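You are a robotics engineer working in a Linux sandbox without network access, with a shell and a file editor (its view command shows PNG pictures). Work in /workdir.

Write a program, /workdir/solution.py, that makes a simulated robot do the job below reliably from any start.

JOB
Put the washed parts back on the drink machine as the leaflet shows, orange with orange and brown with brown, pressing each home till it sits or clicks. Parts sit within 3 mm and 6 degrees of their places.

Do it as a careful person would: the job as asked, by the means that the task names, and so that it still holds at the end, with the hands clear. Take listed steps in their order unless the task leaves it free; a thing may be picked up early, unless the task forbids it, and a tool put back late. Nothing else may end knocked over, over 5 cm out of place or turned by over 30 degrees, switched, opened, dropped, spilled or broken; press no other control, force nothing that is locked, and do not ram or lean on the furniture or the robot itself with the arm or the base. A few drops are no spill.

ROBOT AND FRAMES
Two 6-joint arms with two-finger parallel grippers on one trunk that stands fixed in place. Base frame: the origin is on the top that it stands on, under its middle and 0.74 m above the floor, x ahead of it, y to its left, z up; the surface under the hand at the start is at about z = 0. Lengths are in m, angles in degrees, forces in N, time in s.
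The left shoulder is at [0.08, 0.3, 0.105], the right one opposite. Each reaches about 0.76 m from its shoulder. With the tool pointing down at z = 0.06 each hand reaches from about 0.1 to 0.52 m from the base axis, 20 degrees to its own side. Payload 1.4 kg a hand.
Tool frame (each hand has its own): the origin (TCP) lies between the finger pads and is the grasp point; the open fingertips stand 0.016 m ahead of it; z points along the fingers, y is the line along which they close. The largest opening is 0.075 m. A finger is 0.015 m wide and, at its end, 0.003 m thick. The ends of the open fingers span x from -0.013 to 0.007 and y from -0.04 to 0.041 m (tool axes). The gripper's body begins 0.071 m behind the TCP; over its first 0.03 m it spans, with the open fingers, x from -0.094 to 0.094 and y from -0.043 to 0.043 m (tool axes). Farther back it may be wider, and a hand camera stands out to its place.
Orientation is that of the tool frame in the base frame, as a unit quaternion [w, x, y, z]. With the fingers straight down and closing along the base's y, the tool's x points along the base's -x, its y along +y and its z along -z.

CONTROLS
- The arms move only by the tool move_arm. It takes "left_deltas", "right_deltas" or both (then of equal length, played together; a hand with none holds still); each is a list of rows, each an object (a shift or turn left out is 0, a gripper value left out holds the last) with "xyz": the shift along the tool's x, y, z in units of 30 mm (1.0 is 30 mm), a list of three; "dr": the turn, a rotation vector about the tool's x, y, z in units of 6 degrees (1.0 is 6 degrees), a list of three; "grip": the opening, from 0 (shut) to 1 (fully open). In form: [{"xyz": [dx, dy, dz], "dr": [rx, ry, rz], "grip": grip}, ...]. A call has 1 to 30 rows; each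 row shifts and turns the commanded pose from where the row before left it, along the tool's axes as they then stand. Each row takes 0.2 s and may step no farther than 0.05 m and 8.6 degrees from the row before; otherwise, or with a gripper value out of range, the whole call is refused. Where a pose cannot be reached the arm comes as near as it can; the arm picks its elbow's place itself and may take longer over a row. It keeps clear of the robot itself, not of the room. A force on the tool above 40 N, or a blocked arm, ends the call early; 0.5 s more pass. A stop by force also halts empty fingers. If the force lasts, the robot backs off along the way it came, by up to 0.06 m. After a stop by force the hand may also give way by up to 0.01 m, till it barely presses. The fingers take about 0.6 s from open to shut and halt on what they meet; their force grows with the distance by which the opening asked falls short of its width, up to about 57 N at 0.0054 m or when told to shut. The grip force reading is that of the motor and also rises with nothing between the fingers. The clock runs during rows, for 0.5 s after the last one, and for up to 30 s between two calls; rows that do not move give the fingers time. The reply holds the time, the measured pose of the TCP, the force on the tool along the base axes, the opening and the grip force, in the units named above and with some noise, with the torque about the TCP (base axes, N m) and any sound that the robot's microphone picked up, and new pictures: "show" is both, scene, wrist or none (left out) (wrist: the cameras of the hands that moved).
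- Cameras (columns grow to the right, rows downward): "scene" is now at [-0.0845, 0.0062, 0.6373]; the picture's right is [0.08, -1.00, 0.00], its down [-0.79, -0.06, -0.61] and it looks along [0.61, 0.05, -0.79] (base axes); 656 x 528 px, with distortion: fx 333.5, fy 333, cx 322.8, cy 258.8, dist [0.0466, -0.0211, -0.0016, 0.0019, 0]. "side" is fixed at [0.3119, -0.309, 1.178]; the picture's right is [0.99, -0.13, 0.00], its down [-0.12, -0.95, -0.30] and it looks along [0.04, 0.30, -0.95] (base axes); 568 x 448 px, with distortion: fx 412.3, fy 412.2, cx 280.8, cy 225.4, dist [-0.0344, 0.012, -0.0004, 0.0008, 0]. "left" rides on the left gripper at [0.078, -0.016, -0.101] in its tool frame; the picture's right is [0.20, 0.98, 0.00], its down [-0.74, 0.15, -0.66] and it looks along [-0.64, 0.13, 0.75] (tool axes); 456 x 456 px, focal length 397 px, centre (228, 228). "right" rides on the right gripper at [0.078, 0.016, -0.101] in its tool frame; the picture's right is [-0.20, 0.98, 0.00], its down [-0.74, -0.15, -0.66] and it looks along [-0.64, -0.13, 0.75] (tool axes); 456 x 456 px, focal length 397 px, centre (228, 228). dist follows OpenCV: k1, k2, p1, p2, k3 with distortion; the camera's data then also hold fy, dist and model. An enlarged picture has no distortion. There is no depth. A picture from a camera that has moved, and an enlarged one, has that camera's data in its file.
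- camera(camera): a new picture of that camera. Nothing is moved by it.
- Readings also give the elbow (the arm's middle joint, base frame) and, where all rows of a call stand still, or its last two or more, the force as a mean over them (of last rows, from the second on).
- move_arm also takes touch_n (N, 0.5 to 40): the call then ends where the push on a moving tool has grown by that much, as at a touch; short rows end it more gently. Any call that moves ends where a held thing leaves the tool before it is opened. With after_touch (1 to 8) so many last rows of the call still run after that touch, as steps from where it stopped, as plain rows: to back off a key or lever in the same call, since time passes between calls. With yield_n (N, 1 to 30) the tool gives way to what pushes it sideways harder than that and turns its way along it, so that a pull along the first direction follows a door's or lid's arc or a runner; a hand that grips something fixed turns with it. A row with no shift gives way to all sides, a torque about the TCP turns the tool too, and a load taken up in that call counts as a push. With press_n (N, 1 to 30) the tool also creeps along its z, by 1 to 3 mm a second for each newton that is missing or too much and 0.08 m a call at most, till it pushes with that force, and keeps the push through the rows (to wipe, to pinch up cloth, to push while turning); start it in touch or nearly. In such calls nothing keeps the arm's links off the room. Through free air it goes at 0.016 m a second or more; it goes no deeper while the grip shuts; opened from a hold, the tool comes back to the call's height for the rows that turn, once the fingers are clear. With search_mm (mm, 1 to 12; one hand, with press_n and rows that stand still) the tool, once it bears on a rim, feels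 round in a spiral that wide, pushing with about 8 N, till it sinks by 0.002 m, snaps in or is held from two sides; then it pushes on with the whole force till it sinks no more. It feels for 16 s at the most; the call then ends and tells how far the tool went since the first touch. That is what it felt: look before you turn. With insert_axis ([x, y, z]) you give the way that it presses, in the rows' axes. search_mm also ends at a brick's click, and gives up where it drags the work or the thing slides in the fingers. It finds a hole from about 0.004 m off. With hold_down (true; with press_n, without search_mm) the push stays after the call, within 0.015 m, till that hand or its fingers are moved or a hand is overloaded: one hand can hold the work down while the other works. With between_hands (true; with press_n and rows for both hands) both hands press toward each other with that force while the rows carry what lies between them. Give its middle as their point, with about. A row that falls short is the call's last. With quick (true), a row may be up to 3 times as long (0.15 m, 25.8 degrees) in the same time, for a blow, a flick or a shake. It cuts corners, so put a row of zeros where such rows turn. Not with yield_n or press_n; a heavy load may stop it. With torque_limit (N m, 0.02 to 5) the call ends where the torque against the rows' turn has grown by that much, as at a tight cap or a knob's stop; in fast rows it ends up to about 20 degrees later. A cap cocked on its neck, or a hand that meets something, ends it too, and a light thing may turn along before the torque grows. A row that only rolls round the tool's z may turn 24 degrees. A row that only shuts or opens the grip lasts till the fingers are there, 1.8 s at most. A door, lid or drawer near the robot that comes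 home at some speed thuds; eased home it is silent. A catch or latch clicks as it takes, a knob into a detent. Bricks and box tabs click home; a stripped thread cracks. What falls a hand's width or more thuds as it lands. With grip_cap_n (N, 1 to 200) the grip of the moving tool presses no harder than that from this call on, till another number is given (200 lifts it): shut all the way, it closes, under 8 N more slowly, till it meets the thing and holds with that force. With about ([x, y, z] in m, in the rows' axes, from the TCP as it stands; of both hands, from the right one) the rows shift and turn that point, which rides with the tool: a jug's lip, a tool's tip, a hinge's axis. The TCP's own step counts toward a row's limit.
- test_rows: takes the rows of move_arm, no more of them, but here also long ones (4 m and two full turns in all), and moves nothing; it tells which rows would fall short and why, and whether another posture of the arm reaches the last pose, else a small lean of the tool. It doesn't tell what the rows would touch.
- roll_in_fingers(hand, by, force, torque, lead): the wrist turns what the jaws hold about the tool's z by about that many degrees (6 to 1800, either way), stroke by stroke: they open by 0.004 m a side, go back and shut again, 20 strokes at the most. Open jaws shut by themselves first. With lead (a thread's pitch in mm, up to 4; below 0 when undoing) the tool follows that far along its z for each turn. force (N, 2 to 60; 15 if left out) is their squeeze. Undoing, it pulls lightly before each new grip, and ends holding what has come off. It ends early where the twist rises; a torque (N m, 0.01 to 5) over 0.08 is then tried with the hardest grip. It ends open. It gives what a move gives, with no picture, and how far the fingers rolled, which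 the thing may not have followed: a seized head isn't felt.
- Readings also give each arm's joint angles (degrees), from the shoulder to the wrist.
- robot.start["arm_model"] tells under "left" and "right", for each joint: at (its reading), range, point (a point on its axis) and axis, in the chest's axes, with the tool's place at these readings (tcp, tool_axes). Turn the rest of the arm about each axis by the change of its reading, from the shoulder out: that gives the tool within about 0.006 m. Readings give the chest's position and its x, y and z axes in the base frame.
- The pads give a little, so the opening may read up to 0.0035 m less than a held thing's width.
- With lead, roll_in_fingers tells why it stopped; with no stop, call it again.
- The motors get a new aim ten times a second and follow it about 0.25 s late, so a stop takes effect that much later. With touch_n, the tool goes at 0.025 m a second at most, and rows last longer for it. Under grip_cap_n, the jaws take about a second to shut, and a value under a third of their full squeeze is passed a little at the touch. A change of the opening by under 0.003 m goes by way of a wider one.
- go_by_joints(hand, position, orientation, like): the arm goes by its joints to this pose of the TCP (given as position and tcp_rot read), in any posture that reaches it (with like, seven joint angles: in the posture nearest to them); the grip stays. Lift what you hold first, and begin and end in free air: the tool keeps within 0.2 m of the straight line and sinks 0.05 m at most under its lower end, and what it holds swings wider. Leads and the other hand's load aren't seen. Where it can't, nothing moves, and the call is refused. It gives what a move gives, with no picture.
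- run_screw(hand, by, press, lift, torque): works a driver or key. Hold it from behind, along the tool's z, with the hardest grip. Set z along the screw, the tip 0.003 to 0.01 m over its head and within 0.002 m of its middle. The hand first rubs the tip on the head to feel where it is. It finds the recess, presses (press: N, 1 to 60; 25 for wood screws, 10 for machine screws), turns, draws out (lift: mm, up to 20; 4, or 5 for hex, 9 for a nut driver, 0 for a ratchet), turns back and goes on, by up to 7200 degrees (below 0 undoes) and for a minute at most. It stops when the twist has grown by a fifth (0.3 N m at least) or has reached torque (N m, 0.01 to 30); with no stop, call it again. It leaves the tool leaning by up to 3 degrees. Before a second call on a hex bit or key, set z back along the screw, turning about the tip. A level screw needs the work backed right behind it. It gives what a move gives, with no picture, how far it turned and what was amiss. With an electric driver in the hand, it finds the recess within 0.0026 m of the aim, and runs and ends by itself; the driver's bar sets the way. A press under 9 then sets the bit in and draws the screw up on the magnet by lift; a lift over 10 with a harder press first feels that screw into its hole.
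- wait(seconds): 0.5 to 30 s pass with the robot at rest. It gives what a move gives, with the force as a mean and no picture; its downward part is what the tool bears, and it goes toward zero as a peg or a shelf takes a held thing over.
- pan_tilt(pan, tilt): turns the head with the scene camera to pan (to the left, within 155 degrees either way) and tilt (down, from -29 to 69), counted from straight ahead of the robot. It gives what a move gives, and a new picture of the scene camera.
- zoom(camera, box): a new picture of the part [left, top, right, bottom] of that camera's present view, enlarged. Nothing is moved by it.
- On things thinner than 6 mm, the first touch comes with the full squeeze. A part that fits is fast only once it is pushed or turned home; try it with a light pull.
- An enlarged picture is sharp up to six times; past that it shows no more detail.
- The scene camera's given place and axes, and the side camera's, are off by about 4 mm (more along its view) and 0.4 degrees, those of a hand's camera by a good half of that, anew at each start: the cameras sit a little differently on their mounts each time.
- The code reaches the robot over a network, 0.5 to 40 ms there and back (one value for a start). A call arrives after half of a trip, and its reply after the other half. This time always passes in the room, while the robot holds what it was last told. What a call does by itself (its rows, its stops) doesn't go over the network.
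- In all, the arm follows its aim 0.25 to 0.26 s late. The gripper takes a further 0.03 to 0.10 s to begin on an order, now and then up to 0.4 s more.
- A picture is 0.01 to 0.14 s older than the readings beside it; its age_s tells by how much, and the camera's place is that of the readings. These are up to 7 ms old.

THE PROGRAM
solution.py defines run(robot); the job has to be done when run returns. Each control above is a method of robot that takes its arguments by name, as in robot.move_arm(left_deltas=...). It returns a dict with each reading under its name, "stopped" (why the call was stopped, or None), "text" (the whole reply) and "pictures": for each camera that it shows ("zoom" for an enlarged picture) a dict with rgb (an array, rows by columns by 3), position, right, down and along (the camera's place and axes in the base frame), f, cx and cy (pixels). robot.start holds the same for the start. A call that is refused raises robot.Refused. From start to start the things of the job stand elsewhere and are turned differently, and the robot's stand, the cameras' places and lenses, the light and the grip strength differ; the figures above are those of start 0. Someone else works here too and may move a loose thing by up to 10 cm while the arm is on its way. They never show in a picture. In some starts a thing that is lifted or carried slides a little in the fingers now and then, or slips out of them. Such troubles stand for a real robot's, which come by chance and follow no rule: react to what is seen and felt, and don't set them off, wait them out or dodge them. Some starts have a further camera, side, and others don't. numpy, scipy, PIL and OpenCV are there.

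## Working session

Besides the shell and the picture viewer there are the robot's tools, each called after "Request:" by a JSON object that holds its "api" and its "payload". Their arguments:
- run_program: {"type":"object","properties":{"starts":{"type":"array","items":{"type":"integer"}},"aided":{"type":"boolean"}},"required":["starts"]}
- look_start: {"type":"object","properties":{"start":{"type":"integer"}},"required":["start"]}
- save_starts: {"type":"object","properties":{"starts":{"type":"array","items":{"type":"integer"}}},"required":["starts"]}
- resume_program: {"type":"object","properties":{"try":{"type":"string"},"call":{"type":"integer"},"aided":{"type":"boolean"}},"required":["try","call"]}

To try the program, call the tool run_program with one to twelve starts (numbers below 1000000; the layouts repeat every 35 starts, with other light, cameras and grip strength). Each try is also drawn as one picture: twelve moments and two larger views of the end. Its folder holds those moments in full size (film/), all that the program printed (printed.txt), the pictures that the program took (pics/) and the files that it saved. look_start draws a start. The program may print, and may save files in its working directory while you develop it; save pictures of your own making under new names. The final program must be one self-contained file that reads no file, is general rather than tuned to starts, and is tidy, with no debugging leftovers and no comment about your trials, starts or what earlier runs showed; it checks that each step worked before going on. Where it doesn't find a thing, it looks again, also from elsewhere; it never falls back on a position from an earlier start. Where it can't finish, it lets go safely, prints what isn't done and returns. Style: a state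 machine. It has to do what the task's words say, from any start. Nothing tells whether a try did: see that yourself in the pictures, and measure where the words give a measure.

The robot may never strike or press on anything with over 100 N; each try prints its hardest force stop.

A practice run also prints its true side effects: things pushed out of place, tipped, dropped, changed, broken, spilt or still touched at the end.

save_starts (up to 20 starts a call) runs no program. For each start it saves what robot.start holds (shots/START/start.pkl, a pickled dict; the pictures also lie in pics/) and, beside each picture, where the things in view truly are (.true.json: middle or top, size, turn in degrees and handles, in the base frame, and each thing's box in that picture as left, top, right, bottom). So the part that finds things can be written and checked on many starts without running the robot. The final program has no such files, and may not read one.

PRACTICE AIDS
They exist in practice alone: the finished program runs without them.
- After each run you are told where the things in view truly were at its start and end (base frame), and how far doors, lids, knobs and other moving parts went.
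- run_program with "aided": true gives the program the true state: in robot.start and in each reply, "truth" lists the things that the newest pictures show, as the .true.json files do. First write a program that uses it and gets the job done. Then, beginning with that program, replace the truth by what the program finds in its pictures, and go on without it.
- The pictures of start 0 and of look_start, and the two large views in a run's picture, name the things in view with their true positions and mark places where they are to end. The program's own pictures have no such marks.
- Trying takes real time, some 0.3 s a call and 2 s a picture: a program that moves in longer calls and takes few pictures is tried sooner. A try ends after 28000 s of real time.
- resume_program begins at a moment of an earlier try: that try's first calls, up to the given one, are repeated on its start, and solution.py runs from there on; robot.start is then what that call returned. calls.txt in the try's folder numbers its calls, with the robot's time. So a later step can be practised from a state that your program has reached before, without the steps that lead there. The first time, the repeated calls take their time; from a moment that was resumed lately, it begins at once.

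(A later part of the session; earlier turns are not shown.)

```bash
cd /workdir; cat src/80_bench.py src/85_grasps.py
```

```text
# --------------------------------------------------------------------------
# The bench: all that is known of where things are, and how it is found out
# --------------------------------------------------------------------------

class Bench:
    def __init__(self, robot):
        self.robot = robot
        self.arms = {side: Arm(robot, side) for side in SIDES}
        self.machine = Body("machine", machine_shape(), shift(300))
        self.table = Body("table", table_shape(), None, self.machine)
        self.fixtures = [self.table, Body("others", keep_out_shape(), None, self.machine), Body("trunk", trunk_shape())]
        self.mats = {side: Body("mat", mat_shape(side)) for side in SIDES}
        self.parts = [Part(kind, side, self.mats[side]) for kind in KINDS for side in kind.sides]
        self.head, self.overview, self.backdrops, self.views, self.seen = Frame(), None, [], [], []

    @property
    def things(self):
        return [self.machine, *self.mats.values(), *self.parts]

    @property
    def scene(self):
        return [self.table, *self.things, *(body for arm in self.arms.values() for body in arm.bodies)]

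    def standing(self, *but):
        """All but the arms and what they hold."""
        return [body for body in self.fixtures + self.things
                if body not in but and not any(body.rides_on(arm.hand) for arm in self.arms.values())]

    def obstacles(self, arm, *but):
        other = self.arms[-arm.side]
        return self.standing(*but) + other.bodies + [part for part in self.parts if part.parent is other.hand]

    def pause(self):
        """Let the arms come to rest after a stop, and take in where they are."""
        reply = self.robot.wait(seconds=0.5)
        for arm in self.arms.values():
            arm.note(reply)
            arm.adrift = True

    def zoom(self, point):
        return enlarged(self.robot, "scene", self.overview, point, 400)

    def survey(self, pan, tilt):
        """Find the machine and the two mats with the head's camera."""
        picture = self.robot.pan_tilt(pan=pan, tilt=tilt)["pictures"]["scene"]
        self.head.local = camera_pose(picture)
        self.overview = View(picture, self.head)
        scene = [self.table]
        for frame in (self.machine, *self.mats.values()):
            if frame is not self.machine:
                frame.local = self.machine.local @ shift(110, 275 * (1 if frame is self.mats[LEFT] else -1))
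            bodies = [body for body in self.things if body.rides_on(frame)]
            scene += bodies
            grid = lattice((130, 5), (160 if frame is self.machine else 80, 5), yaw=(12, 3))
            starts = sweep(edge_sets([self.overview], bodies, scene, 8), frame, grid, 1.3, 4)
            settle_on([self.overview], bodies, scene, {frame: (frame.local, lying(200, 20))}, starts)
        self.take_stock({self.machine: (self.machine.local, lying(10, 3)),
                         self.head: (self.head.local, spread(4, 4, 6, 0.4, 0.4, 0.4))})
        if min(self.sight(frame) for frame in (self.machine, *self.mats.values())) < 0.25:
            raise Trouble("the machine or a mat was not found")

    def take_stock(self, priors):
        """Look closely at the machine and at the mats, which lie loose."""
        views = [self.zoom(frame.middle) for frame in (self.machine, *self.mats.values())]
        priors.update({mat: (mat.local, lying(10, 3)) for mat in self.mats.values()})
        for reaches in ((12, 8, 5), (5, 4, 3)):
            self.seen = edge_sets(views, self.things, self.scene, 10)
            refine(self.seen, priors, reaches)

    def remember(self):
        """Keep the head's first picture, and one with the parts painted out."""
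        view = self.overview
        bare = cv2.inpaint(view.rgb.astype(np.uint8), covered(view, self.parts, 5), 3, cv2.INPAINT_TELEA)
        self.backdrops = [shades(view.rgb), shades(bare)]

    def onlookers(self, watcher, subject):
        """Enlarged pictures of a part from the head and from the other hand, and the doubt about their places."""
        views = [enlarged(self.robot, camera, whole, subject.middle, subject.size + 80)
                 for camera, whole in ((watcher.name, watcher.view), ("scene", self.overview))]
        priors = {watcher.hand: (watcher.hand.local, watcher.doubt() + spread(0.5, 0.5, 0.5, 0.1, 0.1, 0.1)),
                  self.head: (self.head.local, spread(0.5, 0.5, 0.5, 0.05, 0.05, 0.05))}
        marks = [body for body in self.standing(subject) if body.rides_on(self.machine)]
        sets = edge_sets(views, marks, self.scene, 8)
        grid = watcher.eye.local @ lattice(roll=(2, 0.1), pitch=(2, 0.1)) @ inverse(watcher.eye.local)
        assume(*sweep(sets, watcher.hand, grid, 2.5, 1))
        refine(sets, priors, (9, 6, 4))
        return views, priors

    def look(self, arm, subject=None, watcher=None):
        """Find the hand among the things that its camera shows, and with it the part that it is busy with."""
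        views, hand = [arm.picture()], arm.hand
        held = subject is not None and subject.parent is hand
        marks = [body for body in self.things if not body.rides_on(hand)]
        doubt = 4 * arm.doubt() + spread(1, 1, 1, 0.3, 0.3, 0.3)
        priors = {hand: (hand.local, doubt)}
        if held:
            slack = spread(2, 0.7, 2, 1, 2, 1) if watcher else spread(0.3, 0.7, 0.3, 1, 1, 1)
            priors[subject] = (subject.taken, seen_from(inverse(PAD) @ subject.local, slack))
        sigma = np.sqrt(np.diag(seen_from(arm.eye.local, doubt)))
        swing = min(1.5 * (sigma[3:5].max() + sigma[:2].max() / 0.2) / DEG, 13)
        grid = lattice(roll=(swing, 0.5), pitch=(swing, 0.5), yaw=(min(1.5 * sigma[5] / DEG, 6), 1.5))
        grid = arm.eye.local @ grid @ inverse(arm.eye.local)
        starts = sweep(edge_sets(views, marks, self.scene, 10), hand, grid, 2.5, 6 if swing > 6 else 2)
        _, left = settle_on(views, self.things, self.scene, priors, starts)
        if watcher:
            others, cameras = self.onlookers(watcher, subject)
            views += others
            if held:
                own = {frame: (frame.local, 9 * left[frame] + spread(1, 1, 1, 0.2, 0.2, 0.2)) for frame in priors}
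                starts = [poses_of(priors), *(self.from_outside(others, subject, belief) for belief in (own, priors))]
                settle_on(views, self.things, self.scene, priors, starts, 10)
            priors.update(cameras)
        priors.update({mat: (mat.local, lying(0.5, 0.2)) for mat in self.mats.values()})
        if subject is not None and not held:
            priors[subject] = (subject.local, subject.doubt)
        left = self.fit(views, priors)
        if subject is not None:
            doubtful = watcher or subject.placed or self.sight(subject) < min(0.55, subject.clear - 0.06)
            if doubtful and self.shifted(subject):
                subject.taken = subject.local
                priors[subject] = (subject.local, priors[subject][1] + spread(1, 1, 1, 1, 1, 1) * (not held))
                left = self.fit(views, priors)
            subject.clear = self.sight(subject) if held else 1.0
            if not held:
                subject.doubt = left[subject] + lying(0.2, 0.3)
            elif watcher:
                subject.taken = subject.local
        score = agreement([edges for edges in self.seen if edges.body in marks])
        if score > 0.3:
            arm.learn(left[hand])
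        else:
            arm.reckon()
        return score

    def fit(self, views, priors):
        self.views, self.seen = views, edge_sets(views, self.things, self.scene, 4.5 + len(views) / 2)
        return refine(self.seen, priors, (7, 5, 3, 3))

    def from_outside(self, views, part, priors):
        """The poses of a hand and its load that bring the load to where other cameras show it."""
        assume({frame: expected for frame, (expected, _) in priors.items()})
        starts = sweep(edge_sets(views, [part], self.scene, 10), part.parent, lattice(*[(18, 2)] * 3), 2, 2)
        settle_on(views, [part], self.scene, priors, starts, 10)
        return poses_of(priors)

    def seek(self, views, part, about, grid, doubt, count, scene):
        """Put a part where some views show it best, out of a grid of motions about a pose; tells how well."""
        about = inverse(part.world) @ about
        starts = sweep(edge_sets(views, [part], scene, 9), part, about @ grid @ inverse(about), 2.5, count)
        priors = {part: (part.local, seen_from(inverse(about), doubt))}
        return settle_on(views, [part], self.scene, priors, starts, 6)[0]

    def shifted(self, part):
        """Whether the last pictures show a part better a little way off; it is then put there."""
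        before, score, step = part.local, self.sight(part), part.turn_step
        if any(part.parent is arm.hand for arm in self.arms.values()):
            about, doubt = part.parent.world @ PAD, spread(8, 0.7, 8, 2, 12, 2)
            margin = 0.12 if len(self.views) == 1 else 0.04
            grid = lattice((12, 1.5), None, (12, 1.5), pitch=(21, 1.5))
        elif part.placed:
            about, doubt, margin, far = part.world, spread(*part.kind.slack), 0.06, 8 * part.kind.level
            grid = shift(-far, 0, 4) @ lattice((4 + far, 2), (4, 2), (6, 2), (3 * step, step), (3 * step, step))
        else:
            about, margin = pose(None, part.middle), 0.1
            doubt = seen_from(inverse(part.world) @ about, part.doubt) + lying(10, 8)
            grid = lattice((16, 2), (16, 2), yaw=(3 * step, step))
        chance = (sum(len(edges) for edges in self.seen if edges.body is part) + 20) ** -0.5
        better = self.seek(self.views, part, about, grid, doubt, 3, self.scene) > score + max(margin, chance)
        part.local = part.local if better else before
        return better

    def found(self, view, part, grid, doubt, count):
        """Seek a part on a level, and rate the find by its edges and its colours."""
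        score = self.seek([view], part, pose(None, part.middle), grid, doubt, count, [self.table, part])
        twins = [other for other in self.parts if other.kind is part.kind and other is not part]
        if score < 0.25 or any(np.linalg.norm(twin.middle - part.middle) < 25 * MM for twin in twins):
            return 0.0
        return score * min(0.4 + likeness(view, part, self.scene), 1)

    def search(self, part):
        """Whether the head's camera shows a part as it lay, but moved by up to a hand's length."""
        before, view, finds = part.local, self.zoom(part.middle), []
        for reach, count in ((6, 1), (114, 8)):
            grid = lattice((reach, 3), (reach, 3), yaw=None if part.kind.turns == ROUND else (24, 6))
            finds.append((self.found(view, part, grid, lying(200, 30), count), part.local))
            part.local = before
        return self.adopt(part, view, *max(finds, key=lambda find: find[0]), 0.4)

    def search_all(self, part, camera, whole, pixels):
        """Whether a camera shows a fallen part near one of some points of its view, whichever way up."""
        before, eye, finds = part.local, whole.world[:3, 3], []
        reach = 20 + part.size / 4
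        grid = lattice((reach, 3), (reach, 3), yaw=(15, 2 * part.turn_step))
        for ray in whole.rays(np.array(pixels).reshape(-1, 2)):
            spot = eye + ray * trace(self.standing(part), eye, ray[None])[0]
            view = enlarged(self.robot, camera, whole, spot, part.size + 140)
            for rest in part.rests():
                part.put(pose(None, spot + (ray / ray[2] - [0, 0, 1]) * carry(rest, part.shape.middle)[2]) @ rest)
                rating = self.found(view, part, grid, spread(200, 200, 3, 6, 6, 30), 2)
                weight = (rating - 0.2) * len(Edges(view, part, self.scene)) ** 0.3 if rating else -1
                finds.append((weight, rating, part.local, view))
            part.local = before
            if max(find[1] for find in finds) > 0.55:
                break
        _, rating, local, view = max(finds, key=lambda find: find[0], default=(0, 0, before, whole))
        return self.adopt(part, view, rating, local, 0.35)

    def adopt(self, part, view, rating, local, enough):
        """Put a part where it was found, if that find is good enough."""
        if rating > enough:
            part.local = local
            self.ground(part, unit(part.middle - view.world[:3, 3]))
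            part.doubt = spread(4, 4, 2, 0.3, 0.3, 4) if lean(part.world) < 0.5 else spread(4, 4, 4, 4, 4, 4)
        return rating > enough

    def changes(self, part):
        """The points at which the head's view differs most from what it was at first, other parts apart."""
        view = View(self.robot.camera(camera="scene")["pictures"]["scene"], self.head)
        change = np.min([abs(shades(view.rgb) - backdrop).max(2) for backdrop in self.backdrops], 0)
        known = covered(view, [body for body in self.scene if body.berth or (body in self.parts and body is not part)], 3)
        return self.blots(part, view, np.clip(change - 0.08, 0, 0.3) * (1 - 0.75 * known), 5)

    def oddities(self, part, view):
        """The points at which a view differs most from what it should show."""
        expected = painted(view, [body for body in self.scene if body is not part])[..., :3]
        known = expected[..., 0] >= 0
        cast = shades(view.rgb) - shades(np.maximum(expected, 0))
        cast -= np.median(cast[known], axis=0)
        return self.blots(part, view, np.clip(np.maximum(np.ptp(cast, axis=2), abs(cast.mean(2)) / 2) - 0.25, 0, 0.3) * known, 3)

    def blots(self, part, view, marks, count):
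        """The middles of the densest few blots of about a part's size, out of those on the table within reach."""
        eye = view.world[:3, 3]
        size = part.size * MM * view.focal[0] / eye[2]
        density = cv2.GaussianBlur(marks.astype(np.float32), (0, 0), size / 7)
        rows, columns = np.nonzero((density == maximum_filter(density, int(size / 2))) & (density > 0.005))
        pixels = np.c_[columns, rows][np.argsort(-density[rows, columns])]
        rays = view.rays(pixels)
        spots = eye + rays * trace(self.standing(part), eye, rays)[0][:, None]
        return pixels[(spots[:, 0] > -50 * MM) & (np.linalg.norm(spots[:, :2] * [1, 0.8], axis=1) < 0.75)][:count]

    def ground(self, part, way):
        """Slide a part along a line of sight till it rests on something."""
        places = np.array([pose(None, way * far * MM) @ part.world for far in range(-20, 60)])
        touching = clearance(place_beads(places, outline_beads(part.shape)), self.standing(part)) < 0
        if touching.any() and not touching[0]:
            part.put(places[touching.argmax()])

    def missing(self, parts):
        """Those of some parts that the last look should have shown and did not."""
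        due = Counter()
        for edges in self.seen:
            due[edges.body] += (edges.local()[:, 2] > 0.12).sum()
        return [part for part in parts if due[part] > 40 and self.sight(part) < 0.22]

    def sight(self, part):
        """How well the last look agreed with where a part is thought to be."""
        return agreement([edges for edges in self.seen if edges.body is part])

    def find_fingers(self, arm):
        """Find how the hand's camera sits on its mount, from the fingers in its picture."""
        view = arm.picture()
        priors = {arm.eye: (arm.eye.local, spread(2, 2, 2, 0.3, 0.3, 0.3))}
        for reaches in ((9, 6, 4), (4, 3)):
            self.seen = edge_sets([view], arm.fingers, arm.fingers)
            refine(self.seen, priors, reaches)
        return agreement(self.seen)


# --------------------------------------------------------------------------
# Choosing a hand and a grip for a part, and a spot where it can change grips
# --------------------------------------------------------------------------

@dataclass
class Grasp:
    strain: float
    arm: Arm
    grip: np.ndarray            # the hand's pose in the part's frame
    width: float                # of the part, between the fingers
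    turn: np.ndarray = None     # how that frame is turned as the part is gripped
    spot: np.ndarray = None     # where it is taken first, if it cannot go straight home
    handed: bool = False        # whether the other hand takes it over there


def easiest(grasps, count=None):
    return sorted((grasp for grasp in grasps if np.isfinite(grasp.strain)), key=lambda grasp: grasp.strain)[:count]


class Planner:
    """Plans for one part; after setbacks its choices vary."""

    def __init__(self, bench, part, setbacks=0):
        self.bench, self.part, self.kind = bench, part, part.kind
        self.bodies = bench.standing(part)
        self.random, self.whim = np.random.default_rng(setbacks), min(0.2 * max(setbacks - 1, 0), 0.6)

    def room(self, arm, width, others=()):
        return Room(arm, [*self.bodies, *others], self.kind.opening(width))

    def lifting(self, room, hands):
        """The strain of gripping the part and lifting it."""
        return room.strain(hands) + room.strain(shift(z=15) @ hands)

    def placing(self, arm, grips, give=0):
        """The strain of putting the part in."""
        home, room = self.bench.machine.world @ self.part.home, self.room(arm, self.kind.width)
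        stations = (self.kind.before(15, arm.side), self.kind.rest)
        return sum(room.strain(home @ station @ grips, give) for station in stations)

    def lever(self, grips):
        return np.linalg.norm((grips @ PAD)[:, :2, 3] - self.part.shape.middle[:2], axis=1) * self.kind.weight * 15

    def picks(self, arm, width, grips):
        """For each of some grips, the easiest way to take hold of the part with it."""
        other, turned = self.bench.arms[-arm.side], self.kind.stances
        room = self.room(arm, width, other.bodies if other.held else ())
        strains = self.lifting(room, self.part.world @ turned[:, None] @ grips) + (turned[:, 2, 2:3] < 0.999)
        strains = (strains + self.lever(grips)) * np.exp(self.whim * self.random.normal(size=len(grips)))
        return [Grasp(strains[i, j], arm, grips[j], width, turned[i]) for j, i in enumerate(strains.argmin(0))]

    def puts(self, arm):
        """For each of the part's grips, the easiest way to put it in."""
        grips = self.kind.grips
        strains = self.placing(arm, self.kind.alike[:, None] @ grips).min(0) + (arm.side != self.part.side)
        return [Grasp(strain, arm, grip, self.kind.width) for strain, grip in zip(strains, grips)]

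    def pinches(self, arm):
        """Ways to take hold of the part that serve only to turn it."""
        for width, grips in self.kind.pinches:
            spheres = place_beads(grips, self.room(arm, width).hand)
            grips = grips[clearance(spheres, [Body("part", self.part.shape)]) > MM]
            yield from (replace(pick, strain=pick.strain + 2) for pick in self.picks(arm, width, grips))

    def grasp(self):
        """The easiest way to take the part home, straight if that is possible."""
        arms = [arm for arm in self.bench.arms.values() if arm.held is None]
        picks = [pick for arm in arms for pick in self.picks(arm, self.kind.width, self.kind.grips)]
        puts = [put for arm in arms for put in self.puts(arm)]
        best = easiest((replace(pick, strain=pick.strain + put.strain) for pick, put in zip(picks, puts)), 1)
        if not best or best[0].strain > 8:
            best = easiest(best + self.by_way_of([UPRIGHT], easiest(picks, 8), self.endings(), not self.kind.stands), 1)
        if not best or best[0].strain > 25:
            best = easiest(best + self.turned_over(picks + [pinch for arm in arms for pinch in self.pinches(arm)]), 1)
        if not best:
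            raise Trouble("no grip reaches it")
        return best[0]

    def regrasp(self, arm):
        """The way to another grip on a part that lies badly in the hand."""
        best = self.turned_over([Grasp(0, arm, inverse(self.part.local), arm.span)])
        if not best:
            raise Trouble("it lies badly in the hand")
        return best[0]

    def turned_over(self, picks):
        """A grasp that lays the part down better, or hands it over, or at least brings it out into the open."""
        picks, endings = easiest(picks), self.endings()
        picks = picks[::len(picks) // 60 + 1]
        tumbles = [UPRIGHT] * self.kind.stands + self.kind.tumbles
        return (self.by_way_of(tumbles, picks, endings, False) or self.by_way_of(None, picks, endings, True)
                or self.by_way_of([tumble for tumble in tumbles if tumble != OVER], picks, picks, False))

    def endings(self):
        """The easiest ways to put the part in, with either hand and from either of its ends."""
        levers, ends = self.lever(self.kind.grips), self.kind.stances[::max(self.kind.turns // 2, 1)]
        return easiest((replace(put, strain=put.strain + lever, grip=turned @ put.grip) for arm in self.bench.arms.values()
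                        for put, lever in zip(self.puts(arm), levers) for turned in ends), 40)

    def spots(self, tumbles, count=8000):
        """Free poses before the machine and the mats, lying on the table or else in the air, and how tight each is."""
        spots = turns(2, self.random.uniform(-np.pi, np.pi, count))
        if tumbles:
            spots[:, :2, 3] = self.random.uniform((40, -360), (240, 360), (count, 2)) * MM
            spots = spots @ np.resize([self.part.resting(tumble) for tumble in tumbles], (count, 4, 4))
        else:
            spots[:, :3, :3] = Rotation.from_quat(self.random.normal(size=(count, 4))).as_matrix()
            spots[:, :3, 3] = self.random.uniform((120, -150, 100), (260, 150, 260), (count, 3)) * MM
        beside = [body for body in self.bodies if not tumbles or body is not self.bench.table]
        gaps = clearance(place_beads(spots, outline_beads(self.part.shape, 24)), beside) / MM
        return spots[gaps > 12], 20 / (gaps[gaps > 12] - 5)

    def ease(self, grasp, spots):
        """A quick measure of how well a grasp reaches spots, clear of the joints' ends and of the table."""
        hands, chain, bulk = spots @ grasp.grip, grasp.arm.chain, self.room(grasp.arm, grasp.width).bulk
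        lowest = (hands[:, 2, :3] @ bulk[:, :3].T + hands[:, 2, 3:] - bulk[:, 3]).min(1)
        return np.minimum(chain.leeway(chain.joints(hands)), 2 * lowest / MM)

    def by_way_of(self, tumbles, picks, puts, handed):
        """The easiest of some grasps that brings the part to a spot where one of some others gets it, or none."""
        if not picks or not puts:
            return []
        spots, tight = self.spots(tumbles)
        eases = np.array([[np.max([self.ease(g, spots) for g in grasps if g.arm is arm] + [-tight], 0)
                           for arm in self.bench.arms.values()] for grasps in (picks, puts)])
        ease = np.minimum(eases[0], eases[1, ::-1] if handed else eases[1].max(0)).max(0)
        likely = np.argsort(tight + 12 / np.maximum(ease, 0.1))[:200]
        spots, tight = spots[likely], tight[likely]
        first, second = (np.array([g.strain + self.lifting(self.room(g.arm, g.width), spots @ g.grip) for g in grasps])
                         for grasps in (picks, puts))
        total = first[:, None] + second + tight + 2
        if handed:
            total[np.equal.outer([g.arm.side for g in picks], [g.arm.side for g in puts])] = np.inf
        for i, j, k in zip(*np.unravel_index(np.argsort(total.ravel())[:600], total.shape)):
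            if not handed or (np.isfinite(total[i, j, k]) and self.apart(picks[i], puts[j], spots[k])):
                return easiest([replace(picks[i], strain=total[i, j, k], spot=spots[k], handed=handed)])
        return []

    def apart(self, giver, taker, spot):
        """Whether two hands can hold the part at the same time."""
        ghost = giver.arm.ghost(giver.arm.chain.joints(spot @ giver.grip), self.kind.opening(giver.width))
        hands = spot @ taker.grip @ np.array([np.eye(4), shift(z=-35)])
        return (Room(taker.arm, ghost, self.kind.opening(taker.width)).gaps(taker.arm.chain.joints(hands)) > 5 * MM).all()
```

```bash
cd /workdir; cat dev/hook.py; cat dev/t.sh; cat dev/replay.py; cat dev/sub.py; cat build.py
```

```text
# ===================== development harness (not part of the final file) =====================
import pickle, time as _time, traceback, base64, zlib, os
np.set_printoptions(precision=2, suppress=True, linewidth=200)
U6 = np.array([1e3] * 3 + [1 / DEG] * 3)
_LOG = open('log.txt', 'w'); _CALLS = []; _TRUTH = []; _N = [0]; _SNAPS = {}; _T0 = _time.time(); _PICS = [True]; TAG = ['']
def say(*a):
    print('[%d %.0fs]' % (_N[0], _time.time() - _T0), *a, file=_LOG, flush=True)
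def six(T): return difference(np.eye(4), T) * U6
class Proxy:
    def __init__(s, robot): s._r = robot; s.start = robot.start; s.Refused = robot.Refused; _CALLS.append(('start', {}, s._strip(robot.start))); s._truth(robot.start); 'SNAP' in globals() and s._fake()
    def _fake(s): s.start = {**s.start, 'pictures': {h: dict(right=[1, 0, 0], down=[0, 1, 0], along=[0, 0, 1], position=[0, 0, 0]) for h in ('left', 'right')}}
    def _strip(s, r): return {**r, 'pictures': {c: {k: v for k, v in p.items() if k != 'rgb'} for c, p in r.get('pictures', {}).items()}}
    def _truth(s, r):
        t = r.get('truth')
        if t: _TRUTH.append((_N[0], t['things'] if isinstance(t, dict) else t))
    def __getattr__(s, name):
        def f(**kw):
            r = getattr(s._r, name)(**kw); _N[0] += 1; _CALLS.append((name, kw, s._strip(r))); s._truth(r); _CALLS[-1][2]['n'] = _N[0]
            for c, pic in r.get('pictures', {}).items(): cv2.imwrite('p%03d%s.png' % (_N[0], c), np.asarray(pic['rgb'])[..., ::-1])
            h = 'left' if 'left_deltas' in kw else 'right' if 'right_deltas' in kw else kw.get('hand')
            if h:
                known = ('time', 'left_', 'right_', 'chest', 'head', 'left joints', 'right joints')
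                extra = [l for l in r['text'].split('\n') if l and not l.startswith(known)]
                say('   .', h[0], len(kw.get(h + '_deltas', [])), {k: v for k, v in kw.items() if 'deltas' not in k} or '', 't', r['time'], 'F', r[h + '_force'], 'w %.1f/%.0f' % (r[h + '_width'] * 1e3, r[h + '_finger_force']), *extra)
            return r
        return f
def overlay(view, sets, k=1):
    im = np.clip(255 * (view.rgb / 255) ** 0.75, 0, 255).astype(np.uint8)
    if k != 1: im = cv2.resize(im, None, fx=k, fy=k, interpolation=cv2.INTER_CUBIC)
    im = np.ascontiguousarray(im)
    for e in sets:
        if e.view is view:
            for (u, v), s in zip((view.pixels(e.local()) + .5) * k - .5, e.agreement()):
                cv2.circle(im, (int(u * 8), int(v * 8)), 7, (0, 255, 0) if s > .4 else (255, 0, 255), -1, cv2.LINE_AA, 3)
    return im
def draw(sets, tag=''):
    views = list({id(e.view): e.view for e in sets}.values())
    ims = []
    for v in views:
        im = overlay(v, sets, 640 / v.size[1]); ims.append(im[::-1, ::-1] if v.size[0] == v.size[1] else im)
    if ims: cv2.imwrite('v%03d%s.jpg' % (_N[0], tag), np.hstack(ims)[..., ::-1], [cv2.IMWRITE_JPEG_QUALITY, 88])
def per_body(sets):
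    d = {}
    for e in sets: d.setdefault(getattr(e.body, 'title', e.body.name).replace('left ', 'L').replace('right ', 'R'), []).append(e.agreement())
    return ' '.join('%s:%.2f/%d' % (k, np.concatenate(v).mean(), sum(map(len, v))) for k, v in d.items())
def frames_of(b): return [b.machine, b.head, *b.mats.values(), *b.parts, *(f for a in b.arms.values() for f in (a.hand, a.eye))]
def plain(o): return {k: v for k, v in vars(o).items() if isinstance(v, (np.ndarray, int, float, str, bool, type(None))) and k not in ('parent', 'held')}
def vplain(v): return None if v is None else plain(v) | {'rgb': None}
def vmake(d, parent):
    if d is None: return None
    v = View.__new__(View); vars(v).update(d); v.parent = parent; return v
JOB = [None]
def snapshot(b, key=None, **more):
    F = frames_of(b); j = JOB[0]
    job = j and dict(v=plain(j), todo=[b.parts.index(p) for p in j.todo], arm=j.arm and j.arm.side, grasp=j.grasp and replace(j.grasp, arm=j.grasp.arm.side).__dict__)
    _SNAPS[key or _N[0]] = pickle.dumps(dict(frames=[(plain(f), F.index(f.parent) if f.parent in F else None) for f in F], bench=plain(b), ov=vplain(b.overview), job=job,
        arms={s: (plain(a), plain(a.offsets) | {'inverse': None, 'known': None}, F.index(a.held) if a.held else None, vplain(a.view)) for s, a in b.arms.items()}, more=more))
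def restore(b, blob, note=True, j=None):
    d = pickle.loads(blob); F = frames_of(b)
    for f, (v, p) in zip(F, d['frames']): vars(f).update({k: x for k, x in v.items() if k != 'home' or 'NEWHOME' not in globals()}); f.parent = None if p is None else F[p]
    vars(b).update(d['bench']); b.overview = vmake(d['ov'], b.head)
    for s, (v, o, h, w) in d['arms'].items(): a = b.arms[s]; vars(a).update(v); vars(a.offsets).update(o); a.view = vmake(w, a.eye); a.hand.shape = hand_shape(a.eye.local); a.offsets.solve(); a.held = None if h is None else F[h]; a.span = a.held.kind.width if a.held and not a.span else a.span; a.note(b.robot.start) if note else (a.reckon(), [setattr(f, 'local', shift(y=k * a.width / 2)) for k, f in zip(SIDES, a.fingers)])
    if j:
        s = d['job']; vars(j).update(s['v']); j.todo = [b.parts[i] for i in s['todo']]; j.arm = s['arm'] and b.arms[s['arm']]; j.grasp = s['grasp'] and Grasp(**{**s['grasp'], 'arm': b.arms[s['grasp']['arm']]})
    return d['more']
def true_error(b, p, since=0):
    ts = [t for n, ts in _TRUTH[-4:] if n >= since for t in ts if t['name'].endswith(p.name) and 'centre' in t and (p.name != 'canister' or 'lid' not in t['name'])]
    if not ts: return ''
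    o = np.array([.289, .040 if b.machine.world[1, 3] > -.01 else -.06, 0]); e = carry(inverse(b.machine.world), p.middle)
    t = min(ts[::-1], key=lambda t: round(np.linalg.norm(t['centre'] - o - e), 2)); c = (t['centre'] - o) / MM
    return 'TRUE off %s yaw %s tilt %s ERR %s' % ((c - carry(p.home, p.shape.middle) / MM).round(), t.get('yaw'), t.get('tilt'), (e / MM - c).round(1))
def where(b, p): return (difference(b.machine.world @ p.home, p.world) * U6).round(1)
_look = Bench.look
def look(b, arm, subject=None, watcher=None, *a, **k):
    h0 = arm.hand.world; s0 = None if subject is None else subject.local; t = _time.time(); n0 = _N[0] + 1; snapshot(b, ('pre', n0), side=arm.side, subject=subject and b.parts.index(subject), helped=bool(watcher)); r = _look(b, arm, subject, watcher, *a, **k)
    snapshot(b, ('look', n0), side=arm.side, subject=subject and b.parts.index(subject), eyes=[v.world for v in {id(e.view): e.view for e in b.seen}.values()], tag=TAG[0])
    w = where(b, subject) if subject else None
    say('  look', arm.name[0] + ('+' if watcher else ''), r if not isinstance(r, float) else round(r, 2), 'hand', (difference(h0, arm.hand.world) * U6).round(1),
        *(('subj %.2f' % b.sight(subject), (difference(s0, subject.local) * U6).round(1)) if subject else ()), *(('AT', w) if subject and abs(w[:3]).max() < 160 else ()), '%.1fs' % (_time.time() - t), subject and true_error(b, subject, n0) or '', *(['GONE', g] if (g := [p.title for p in b.missing(b.parts) if p is not subject]) else []), '\n        ', 'delta', ((arm.q - arm.read) / DEG).round(2), per_body(b.seen))
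    if _PICS[0]: draw(b.seen)
    return r
Bench.look = look
def truth_of(p):
    ts = [t for n, ts in _TRUTH[-1:] for t in ts if t['name'].endswith(p.name) and 'centre' in t and (p.name != 'canister' or 'lid' not in t['name'])]
    return [t for t in ts if len(ts) == 1 or all(np.linalg.norm(o.middle - t['centre']) > .02 for o in JOB[0].bench.parts if o.kind is p.kind and o is not p)]
def logged(name):
    f = getattr(Bench, name)
    def g(b, part, *a, **k):
        t = _time.time(); s0 = part.local; w0 = part.world; k0 = b.sight(part); n0 = _N[0] + 1
        name != 'shifted' and snapshot(b, (name, n0), subject=b.parts.index(part), pixels=a[2:])
        r = f(b, part, *a, **k)
        if r or name != 'shifted': say('  ' + name, part.title, r, '%.2f' % k0, (difference(w0, part.world) * U6).round(1), 'NOW', (part.middle / MM).round(), 'up', part.world[2, :3].round(2), '%.1fs' % (_time.time() - t), true_error(b, part), *([np.round(a[2]).tolist()] if a[2:] else []))
        return r
    setattr(Bench, name, g)
for _name in ('search', 'search_all', 'shifted'): logged(_name)
_adopt = Bench.adopt
def adopt(b, part, view, rating, local, enough):
    keep = part.local; part.local = local; say('    best %.2f like %.2f' % (rating, likeness(view, part, b.scene)), (part.middle / MM).round(), 'up', part.world[2, :3].round(2))
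    _PICS[0] and view.rgb is not None and draw(edge_sets([view], [part], b.scene), 's'); part.local = keep
    return _adopt(b, part, view, rating, local, enough)
Bench.adopt = adopt
_stock = Bench.take_stock
def take_stock(b, priors):
    first = bool(priors); m0 = [m.local for m in b.mats.values()]; _stock(b, priors)
    say('  stock', [(difference(a, m.local) * U6).round(1)[[0, 1, 5]] for a, m in zip(m0, b.mats.values())], ['%.2f' % b.sight(f) for f in (b.machine, *b.mats.values())], per_body(b.seen))
    if not first and _TRUTH and JOB[0]:
        p = JOB[0].part; n = _N[0] + 1; b.robot.camera(camera='scene'); ts = truth_of(p)
        for t in ts[:1]: enlarged(b.robot, 'scene', b.overview, np.array(t['centre']), p.size + 140)
        snapshot(b, ('case', n), subject=b.parts.index(p), truth=ts); say('  CASE', n, p.title, [(t['centre'], t.get('yaw'), t.get('tilt')) for t in ts])
Bench.take_stock = take_stock
_call = Arm.call; _DROPPED = set(); _RNG = np.random.default_rng(); _WHEN = {}
def call(a, rows):
    p = a.held
    if 'DROPS' in globals() and p is not None and p.parent is a.hand and p not in _DROPPED:
        when = _WHEN.setdefault(p, _RNG.choice(['lift', 'carry', 'no'], p=[.35 * DROPS, .65 * DROPS, 1 - DROPS]))
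        if when == TAG[0] and len(rows) > (4, 9)[when == 'carry']:
            _DROPPED.add(p); k = int(_RNG.integers(1, len(rows) - 3)); rows = [dict(r) for r in rows[:k + 3]]; rows[k]['grip'] = min((a.width + 16) / 75, 1)
            a.note(a.robot.move_arm(**{a.name + '_deltas': rows})); a.note(a.robot.move_arm(**{a.name + '_deltas': [{}, {}]})); a.shut = False; a.span = -9
            say('INJECT', when, k, (p.middle / MM).round()); a.command = a.chain.tool(a.read); raise Trouble('it slipped out of the fingers')
    return _call(a, rows)
Arm.call = call
_route = Room.route
def route(s, *a, **k):
    t = _time.time(); r = _route(s, *a, **k)
    if _time.time() - t > 1.5: say('  route', len(r), '%.1fs' % (_time.time() - t))
    return r
Room.route = route
_after = Job.after
def after(j, s, t): say('TROUBLE', repr(t), [f.name for f in traceback.extract_tb(t.__traceback__) if f.name != 'g'][1:]); dump(); return None if globals().get('STRICT') else _after(j, s, t)
Job.after = after
_pb = Job.put_back
def put_back(j):
    r = _pb(j)
    if 'SKIP' not in globals() or not j.todo: return r
    gone = [j.todo.pop(0)]
    for p in list(j.todo):
        if any(p.goes_on(g) for g in gone): gone.append(p); j.todo.remove(p)
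    say('SKIPPED', [p.title for p in gone]); j.failures = Counter(); j.gate = j.misses = 0; return j.plan if j.todo else j.finish
Job.put_back = put_back
def wrap_states():
    import functools
    def wrap(name, f):
        @functools.wraps(f)
        def g(j, *a):
            JOB[0] = j; TAG[0] = name; snapshot(j.bench, _N[0] or 'zero', state=name) if _N[0] not in _SNAPS else 0
            say('==', name, j.part.title if j.todo else '', *a, *(('grasp', j.grasp.arm.name, '%.1f' % j.grasp.strain, six(j.grasp.grip).round(), j.grasp.width, j.grasp.spot is not None and six(j.grasp.spot).round(), j.grasp.handed) if name == 'pick' else ()))
            if name == 'plan': dump()
            return f(j, *a)
        return g
    for name in STATES:
        if hasattr(Job, name): setattr(Job, name, wrap(name, getattr(Job, name)))
STATES = 'rise survey calibrate plan pick lift set_down carry align enter press release shove check finish search recover put_back regrip review'.split()
def dump(): pickle.dump(dict(calls=_CALLS, snaps=_SNAPS), open('calls.pkl', 'wb'))
def run(robot):
    try:
        wrap_states(); j = JOB[0] = Job(Proxy(robot)); state = None
        if 'SNAP' in globals(): more = restore(j.bench, SNAP, j=j); state = getattr(j, globals().get('STATE') or more['state'])
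        if 'ONLY' in globals(): j.todo = [p for p in j.todo if p.name in ONLY or p.title in ONLY]
        if 'test' in globals(): test(j)
        else: j.run(state)
    except Exception: say(traceback.format_exc()); print(traceback.format_exc()[-300:])
    finally: dump(); say('END')
t() { ./lg $1 | awk -F'[][ ]' -v a=$2 -v b=$3 '$2>=a && $2<=b' | grep -vE "route|'orientation'" | sed -e 's/^\[\([0-9]*\) [0-9]*s\]/\1/' -e 's/ hand \[[^]]*\]//' -e 's/subj \([0-9.]*\) \[[^]]*\] AT/s\1/' -e 's/ [0-9.]*s TRUE off/ T/' -e 's/ look//' -e 's/ yaw \([-0-9]*\)\.0 tilt / \1,/' -e "s/Trouble//" -e "s/'//g" | cut -c1-${4:-150}; }
u() { t $1 $2 $3 ${4:-170} | grep -vE "stock|CASE|== recover|== search|== plan|best" ; }
"""offline access to a run's snapshots: j=job_at('016',60)"""
import os
exec(open('/workdir/dev/sim.py').read())
_cwd=os.getcwd();os.makedirs('/tmp/w',exist_ok=True);os.chdir('/tmp/w');exec(open('/workdir/dev/hook.py').read());os.chdir(_cwd)
_LOG=sys.stdout;_PICS[0]=False
_RUNS={}
def run_data(run):
    if run not in _RUNS:
        d=glob.glob('/workdir/runs/%s*'%run)[0];_RUNS[run]=d,pickle.load(open(d+'/calls.pkl','rb'))
    return _RUNS[run]
def pic_at(run,n):
    d,D=run_data(run);r=next(c[2] for c in D['calls'] if c[2].get('n')==n);(cam,p),=r['pictures'].items()
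    return {**r,'pictures':{cam:{**p,'rgb':cv2.imread('%s/p%03d%s.png'%(d,n,cam))[...,::-1]}}}
class Tape:
    def __init__(s,run,n): s.run,s.n=run,n;s.start={**pickle.load(open('/workdir/shots/0/start.pkl','rb'))}
    def camera(s,**k): s.n+=1;return pic_at(s.run,s.n-1)
    zoom=pan_tilt=camera
def job_at(run,key):
    d,D=run_data(run);n=key if isinstance(key,int) else key[1];j=Job(Tape(run,n));JOB[0]=j;j.more=restore(j.bench,D['snaps'][key],False,j);_N[0]=n;return j
def sub(p, *pairs):
    p='/workdir/'+p;s=open(p).read()
    for a,b in pairs:
        assert s.count(a)==1,(p,a,s.count(a))
        s=s.replace(a,b)
    open(p,'w').write(s)
def between(p,a,b,new):
    p='/workdir/'+p;s=open(p).read();i=s.index(a);j=s.index(b,i) if b else len(s);open(p,'w').write(s[:i]+new+s[j:])
"""build.py [final] [test.py] [RUN_DIR:CALL]  -> solution.py"""
import sys, glob, pickle, base64, zlib
args = sys.argv[1:]
text = '\n\n'.join(open(f).read().strip('\n') + '\n' for f in sorted(glob.glob('/workdir/src/*.py')))
if 'final' not in args:
    text += open('/workdir/dev/hook.py').read()
    for a in args:
        if ':' in a:
            d, n = a.split(':'); snaps = pickle.load(open(glob.glob('/workdir/runs/%s*/calls.pkl' % d)[0], 'rb'))['snaps']
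            text += '\nSNAP = zlib.decompress(base64.b64decode(%r)); _N[0] = %d\n' % (base64.b64encode(zlib.compress(snaps[int(n)])), int(n))
        elif '=' in a: text += '\n' + a + '\n'
        else: text += '\n' + open(a).read()
open('/workdir/solution.py', 'w').write(text)
compile(text, 'solution.py', 'exec'); print(text.count('\n'), 'lines')
```

```bash
cd /workdir; cat src/50_kinematics.py | sed -n 1,129p; for s in 0 13 14 15 16 17 18 19; do python3 dev/stat.py 026_start$s 2>&1 | tail -3 | cut -c1-600; done
```

```text
# --------------------------------------------------------------------------
# Kinematics of an arm, and the room that it takes
# --------------------------------------------------------------------------

UPPER_ARM, FOREARM, FOREARM_DROP, WRIST = 264.0, 245.0, 60.0, 74.1
TOOL = shift(44.0, 0, 166.3)
JOINTS = [0, 1, 3, 4, 5, 6]


def turns(axis, angles):
    """Poses that turn about one axis (0, 1 or 2) by each of the angles."""
    result = np.tile(np.eye(4), (*np.shape(angles), 1, 1))
    i, j = (axis + 1) % 3, (axis + 2) % 3
    result[..., i, i] = result[..., j, j] = np.cos(angles)
    result[..., j, i], result[..., i, j] = np.sin(angles), -np.sin(angles)
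    return result


class Chain:
    """Joint angles (rad) to poses and back, for one set or many at a time."""

    def __init__(self, start, name, side):
        model = start["arm_model"][name]
        points = np.array(model["point"]) + start["chest position"]
        self.side = side
        self.base = pose(None, [*points[0, :2], points[1, 2]])
        self.shoulder = np.linalg.norm(points[1, :2] - points[0, :2])
        self.limits = np.array(model["range"])[JOINTS].T * DEG

    def links(self, q):
        """The frames just past each joint, and the tool's."""
        q = np.moveaxis(q, -1, 0)
        frames = [self.base @ turns(2, -self.side * q[0])]
        for offset, axis, angle in ((shift(self.shoulder / MM), 1, q[1]), (shift(z=UPPER_ARM), 1, q[2]),
                                    (shift(-FOREARM_DROP, 0, FOREARM), 1, q[3]),
                                    (shift(z=WRIST), 0, self.side * (np.pi / 2 - q[4])),
                                    (np.eye(4), 2, -self.side * q[5])):
            frames.append(frames[-1] @ offset @ turns(axis, angle))
        return frames + [frames[-1] @ TOOL]

    def tool(self, q):
        return self.links(q)[-1]

    def screws(self, frames):
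        """The motion of all that lies past each joint as it turns, in the base's axes."""
        return np.stack([sign * adjoint(frame)[..., 3 + axis] for frame, axis, sign
                         in zip(frames, (2, 1, 1, 1, 0, 2), (-self.side, 1, 1, 1, -self.side, -self.side))], -1)

    def jacobian(self, q):
        """The tool's motion, in its own axes, for each joint's."""
        frames = self.links(q)
        return adjoint(inverse(frames[-1])) @ self.screws(frames)

    def joints(self, tool):
        """The angles for a pose of the tool; not a number where it is too far."""
        wrist = inverse(self.base) @ tool @ inverse(TOOL)
        azimuth = np.arctan2(wrist[..., 1, 3], wrist[..., 0, 3])
        wrist = turns(2, -azimuth) @ wrist
        pitch = np.arctan2(wrist[..., 0, 2], wrist[..., 2, 2]) % (2 * np.pi)
        out = (wrist[..., 0, 3] - self.shoulder) / MM - WRIST * np.sin(pitch)
        up = wrist[..., 2, 3] / MM - WRIST * np.cos(pitch)
        lower = np.hypot(FOREARM, FOREARM_DROP)
        with np.errstate(invalid="ignore"):
            bend = np.arccos((out ** 2 + up ** 2 - UPPER_ARM ** 2 - lower ** 2) / (2 * UPPER_ARM * lower))
        shoulder = np.arctan2(out, up) - np.arctan2(lower * np.sin(bend), UPPER_ARM + lower * np.cos(bend))
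        elbow = bend + np.arctan2(FOREARM_DROP, FOREARM)
        return np.stack([-self.side * azimuth, shoulder, elbow, pitch - shoulder - elbow,
                         np.pi / 2 + self.side * np.arcsin(np.clip(wrist[..., 1, 2], -1, 1)),
                         -self.side * np.arctan2(wrist[..., 1, 0], wrist[..., 1, 1])], -1)

    def leeway(self, q):
        """Degrees left before a joint's end, the stretched elbow or the wrist's dead point."""
        low, high = self.limits + np.array([[0, 0, 30, 0, 15, 0], [0, 0, -15, 0, -15, 0]]) * DEG
        return np.nan_to_num(np.minimum(q - low, high - q).min(-1) / DEG, nan=-90.0)


def beads(a, b, count):
    """Spheres (x, y, z, radius) in a row, from mm to m."""
    return np.linspace(a, b, count) * MM


def finger_beads(s, opening):
    rows = []
    for x, y, count in (((-12, -31, -68), (0, 0.3, 2.7), 5), ((-12, -31, -68), (3, 7, 25), 6),
                        ((6, 6, 7), (0, 0.3, 2.7), 5), ((6, 6, 7), (3, 7, 25), 6), ((-3, -12, -30), (3, 7, 25), 4)):
        path = np.c_[x, y, (16, -13, -57), np.zeros(3)]
        rows += [beads(path[0], path[1], count), beads(path[1], path[2], count + 1)[1:]]
    rows += [beads((-82, y, -65, 7), (1, y, -65, 7), 7) for y in (6, 19)]
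    return (np.vstack(rows) + [0, opening / 2, 0, 0]) * [1, s, 1, 1]


def hand_beads(mount, opening):
    camera = (*carry(mount, [0, 0, -11 * MM]) / MM, 19)
    palm = [(-82, -32), (-82, 32), (-4, 32), (-4, -32)]
    return np.vstack([*(finger_beads(s, opening) for s in SIDES),
                      *(beads((*a, -84, 13), (*b, -84, 13), 6)[1:] for a, b in zip(palm, palm[1:] + palm[:1])),
                      beads((-44, 0, -110, 30), (-44, 0, -180, 30), 4), beads((-80, 0, -108, 20), camera, 2),
                      beads((-15, 0, -128, 7), (*camera[:3], 7), 9)])


LINK_BEADS = {1: beads((0, 0, 0, 45), (0, 0, UPPER_ARM, 42), 8),
              2: np.vstack([beads((-45, 0, 40, 42), (-FOREARM_DROP, 0, FOREARM, 40), 7)]),
              3: np.vstack([beads((-55, 0, 0, 40), (-55, 0, WRIST, 42), 3)])}


def place_beads(frames, spheres):
    centres = carry_each(frames, spheres[:, :3])
    return np.concatenate([centres, np.broadcast_to(spheres[:, 3:], (*centres.shape[:-1], 1))], -1)


def clearance(spheres, bodies, enough=36 * MM):
    """The least gap (m) between each set of spheres and the bodies, up to what is enough."""
    flat = spheres.reshape(-1, 4)
    gaps = np.full(len(flat), enough)
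    reach = flat[:, 3:] + enough + max((body.berth for body in bodies), default=0)
    low, high = (flat[:, :3] - reach).min(0, initial=FAR), (flat[:, :3] + reach).max(0, initial=-FAR)
    for body in bodies:
        place, shape = body.world, body.shape
        if (abs(carry(place, shape.middle) - (low + high) / 2)
                > (abs(place[:3, :3]) @ (shape.high - shape.low) + high - low) / 2).any():
            continue
        local = carry(inverse(place), flat[:, :3])
        radii = flat[:, 3] + body.berth
        near = np.flatnonzero(np.maximum(shape.low - local, local - shape.high).max(1) - radii < gaps)
        if len(near):
            gaps[near] = np.minimum(gaps[near], shape.distance(local[near]) - radii[near])
    return gaps.reshape(spheres.shape[:-1]).min(-1)


026_start0 3440s pan@0 PcaeaeaeprS | gril@101 P^D=r | pan@146 S | gril@161  | Lnoz@164 Pc![DROP]?[x]?[x]?[x]?[x]?[x]?[x]B | Rnoz@288 =*r | Rfun@324 P![DROP]?P^[x]?P[x]?P[x]?P^^caepr | Rtra@439 P^![DROP]?P^caeaeaeae[x]aeaeaeae[x]aeaeaeae[x]..p[x]p[x]p[x]pr | Lcan@682 =*r | Rcan@712 P^c<thud>![DROP]?P[x]?P^[x]?P[x]?[x]?P[x]?[x]?P[x]?[x]?P[x]B | Laug@914 =rS | Lchu@972 P![DROP]?Pcaeaep*r | Llid@1030 Pcaeaep*r | pane@1080 P^[x]?[x]?[x]?[x]?[x]?[x]?[x]B
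026_start13 4015s pan@0 P![DROP]?P^c[DROP]?[x]?[x]?[x]?[x]?[x]?[x]B | Lnoz@148 Pc<thud>![DROP]?[x]?[x]?[x]?[x]?[x]?[x]?[x]B | Rnoz@506 P[x]?=*r | Rfun@555 P[x]?P[x]?P[x]?P[x]?P[x]?P[x]B | Lcan@673 Pcaeaep*r | Rcan@735 P![DROP]?=*r | Laug@792 =rS | Raug@837 P^[x]?P[x]?P[x]?P[x]?P^c![DROP]?[x]?[x]?[x]?[x]?P[x]?[x]?[x]B | Lchu@1086 PDP[x]?P[x]?[x]?[x]?[x]?[x]?[x]?[x]B | Rchu@1385 P![DROP]?Pcaeaep*r | Llid@1444 P^DP^[x]?P[x]?P^^caep*r | Rlid@1531 Pc<thud>![DROP]?P[x]?[x]?[x]?P[x]?[x]?[x]?[x]?P[x]?[x]B | pane@1824 PDP^[x]cD<pop><pop><pop><pop>[DROP]?P[x]?P[x]?..[x]?P^[force]B
026_start14 1791s pan@0 =rS | gril@63 PD^=[x]pr | pan@130 S^ | gril@145  | Lnoz@148 =*r | Rnoz@179 P![DROP]?=*r | Lfun@231 Pcaeaepr | Rfun@272 P^caepr | Ltra@305 =r | Rtra@343 =r | Lcan@376 =*r | Rcan@407 Pc^aep*r | Laug@437 =rS^[x]S^[x]S^[x]S^[x]S^[x]S<pop> | Raug@664 =rS | Lchu@709 P[x]?P[x]?P[x]?P[x]?P[x]?Pcaeaeaep*r | Rchu@855 P![DROP]?PDPcaeaep*r | Llid@938 Pcaeae*p*r | Rlid@993 PD=*r | pane@1040 =r
026_start15 1714s pan@0 =rS | gril@78 P[x]?P![DROP]?PD=r | pan@170 S^ | gril@184  | Lnoz@187 Pc<thud>![DROP]?P[x]?P^DP[x]?[x]?[x]?[x]?[x]?[x]?[x]B | Rnoz@567 =*r | Rfun@598 =r | Rtra@630 =r | Lcan@663 =*r | Rcan@698 =*r | Laug@729 [x]?P^^caeprS | Raug@802 P![DROP]?P^^DP^c[x]c[x]c[x]c[x]c[x]c[x]B | Lchu@875 Pcaeaeaeaep*r | Rchu@941 PDPcaeaep*r | Llid@1000 Pcaeaep*r | Rlid@1041 PDP[x]?=*r | pane@1111 Pcaeaepr
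026_start16 2411s pan@0 P![DROP]?=rS | gril@99 P^D=[x]pr | pan@164 S^ | gril@178  | Lnoz@181 =*r | Rnoz@220 Pc![DROP]?PD[DROP]?PD=*r | Lfun@325 =r | Rfun@358 P^[DROP]?P[x]?P^[x]?P^![DROP]?P^caepr | Ltra@481 =r | Rtra@512 Pc<thud>![DROP]?=r | Lcan@569 =*r | Rcan@599 =*r | Laug@642 =rS | Raug@697 P^c[x]c[x]c[x]c[x]c[x]c[x]B[DROP]B | Lchu@721 P![DROP]?Pcaeaeaep*r | Rchu@797 PDPc<thud>![DROP]?Pcaea^eaeae[x]aeaeaeae[x]aea..aea^eaeae[x]B^ | Llid@1229 P![DROP]?=*r | Rlid@1281 PD=*r | pane@1335 Pc<thud><thud>![DROP]?P[x]?P[x]?P[x]?[x]?[x]?[x]?[x]?[x]?[x]B
026_start17 1817s pan@0 P![DROP]?P^caeaeprS | gril@97 PD=r | pan@142 S^^ | gril@163  | Lnoz@166 P^caep*r | Rnoz@198 Pcaeaep*r | Lfun@236 Pc![DROP]?=r | Rfun@296 Pc![DROP]?P^caepr | Ltra@363 =r | Rtra@395 =r | Lcan@429 P![DROP]?=*r | Rcan@480 =*r | Laug@511 P^c<thud>![DROP]?P^caeprS | Raug@593 Pc<thud>![DROP]?P[x]?P[x]?P^^c^aeprS^[x]S^[x]S | Lchu@788 Pcaeaep*<pop>r | Rchu@827 P[x]?Pcaeaeaeaep*r | Llid@924 Pca*ep*r | Rlid@963 =*r | pane@999 Pc<thud>![DROP]?P[x]?P[x]?PD=r
026_start18 2228s pan@0 P![DROP]?=rS | gril@81 P^D=[x]pr | pan@141 S^ | gril@156  | Lnoz@159 =*r | Rnoz@189 =*r | Lfun@220 =r | Rfun@251 Pcaeaeaepr | Ltra@328 P![DROP]?=r | Rtra@385 Pc![DROP]?=r | Lcan@442 =*r | Rcan@478 Pcaeaep*r | Laug@541 Pcaeaep<pop>rS^[x]?P[x]?P^^c^aeprS^[x]?P^[x]?P..x]?P^[x]?P[x]B | Raug@863 =rS | Lchu@917 Pcaeaeaeae[x]aeaeaeaeae[x]aeaeaeae*pr | Rchu@1196 PDPcaeaeaep*r | Llid@1263 =**r | Rlid@1301 PD=*r | pane@1353 =r
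026_start19 2624s pan@0 P^caeprS | gril@76 PDPc![DROP]?[x]?[x]?[x]?[x]?[x]?[x]B | Lnoz@217 Pc<thud>![DROP]?PDP[x]?=*r | Rnoz@320 P^c![DROP]?=[x]p*<pop>r^ | Lfun@392 =r | Rfun@427 Pc![DROP]?P[x]?P[x]?P[x]?P[x]?P[x]?P[x]B | Ltra@577 Pc![DROP]?=r | Lcan@636 =*r | Rcan@667 =*r | Laug@702 =rS^[x]S^[x]S<pop> | Raug@814 =rS^[x]S^[x]S^[x]S | Lchu@975 Pcaeaep*r | Rchu@1017 PDPcaeaep*r | Llid@1073 P![DROP]?Pcae*p*r | Rlid@1135 PDP^caep*r | pane@1183 =[x]p^[x]aeaepr
```

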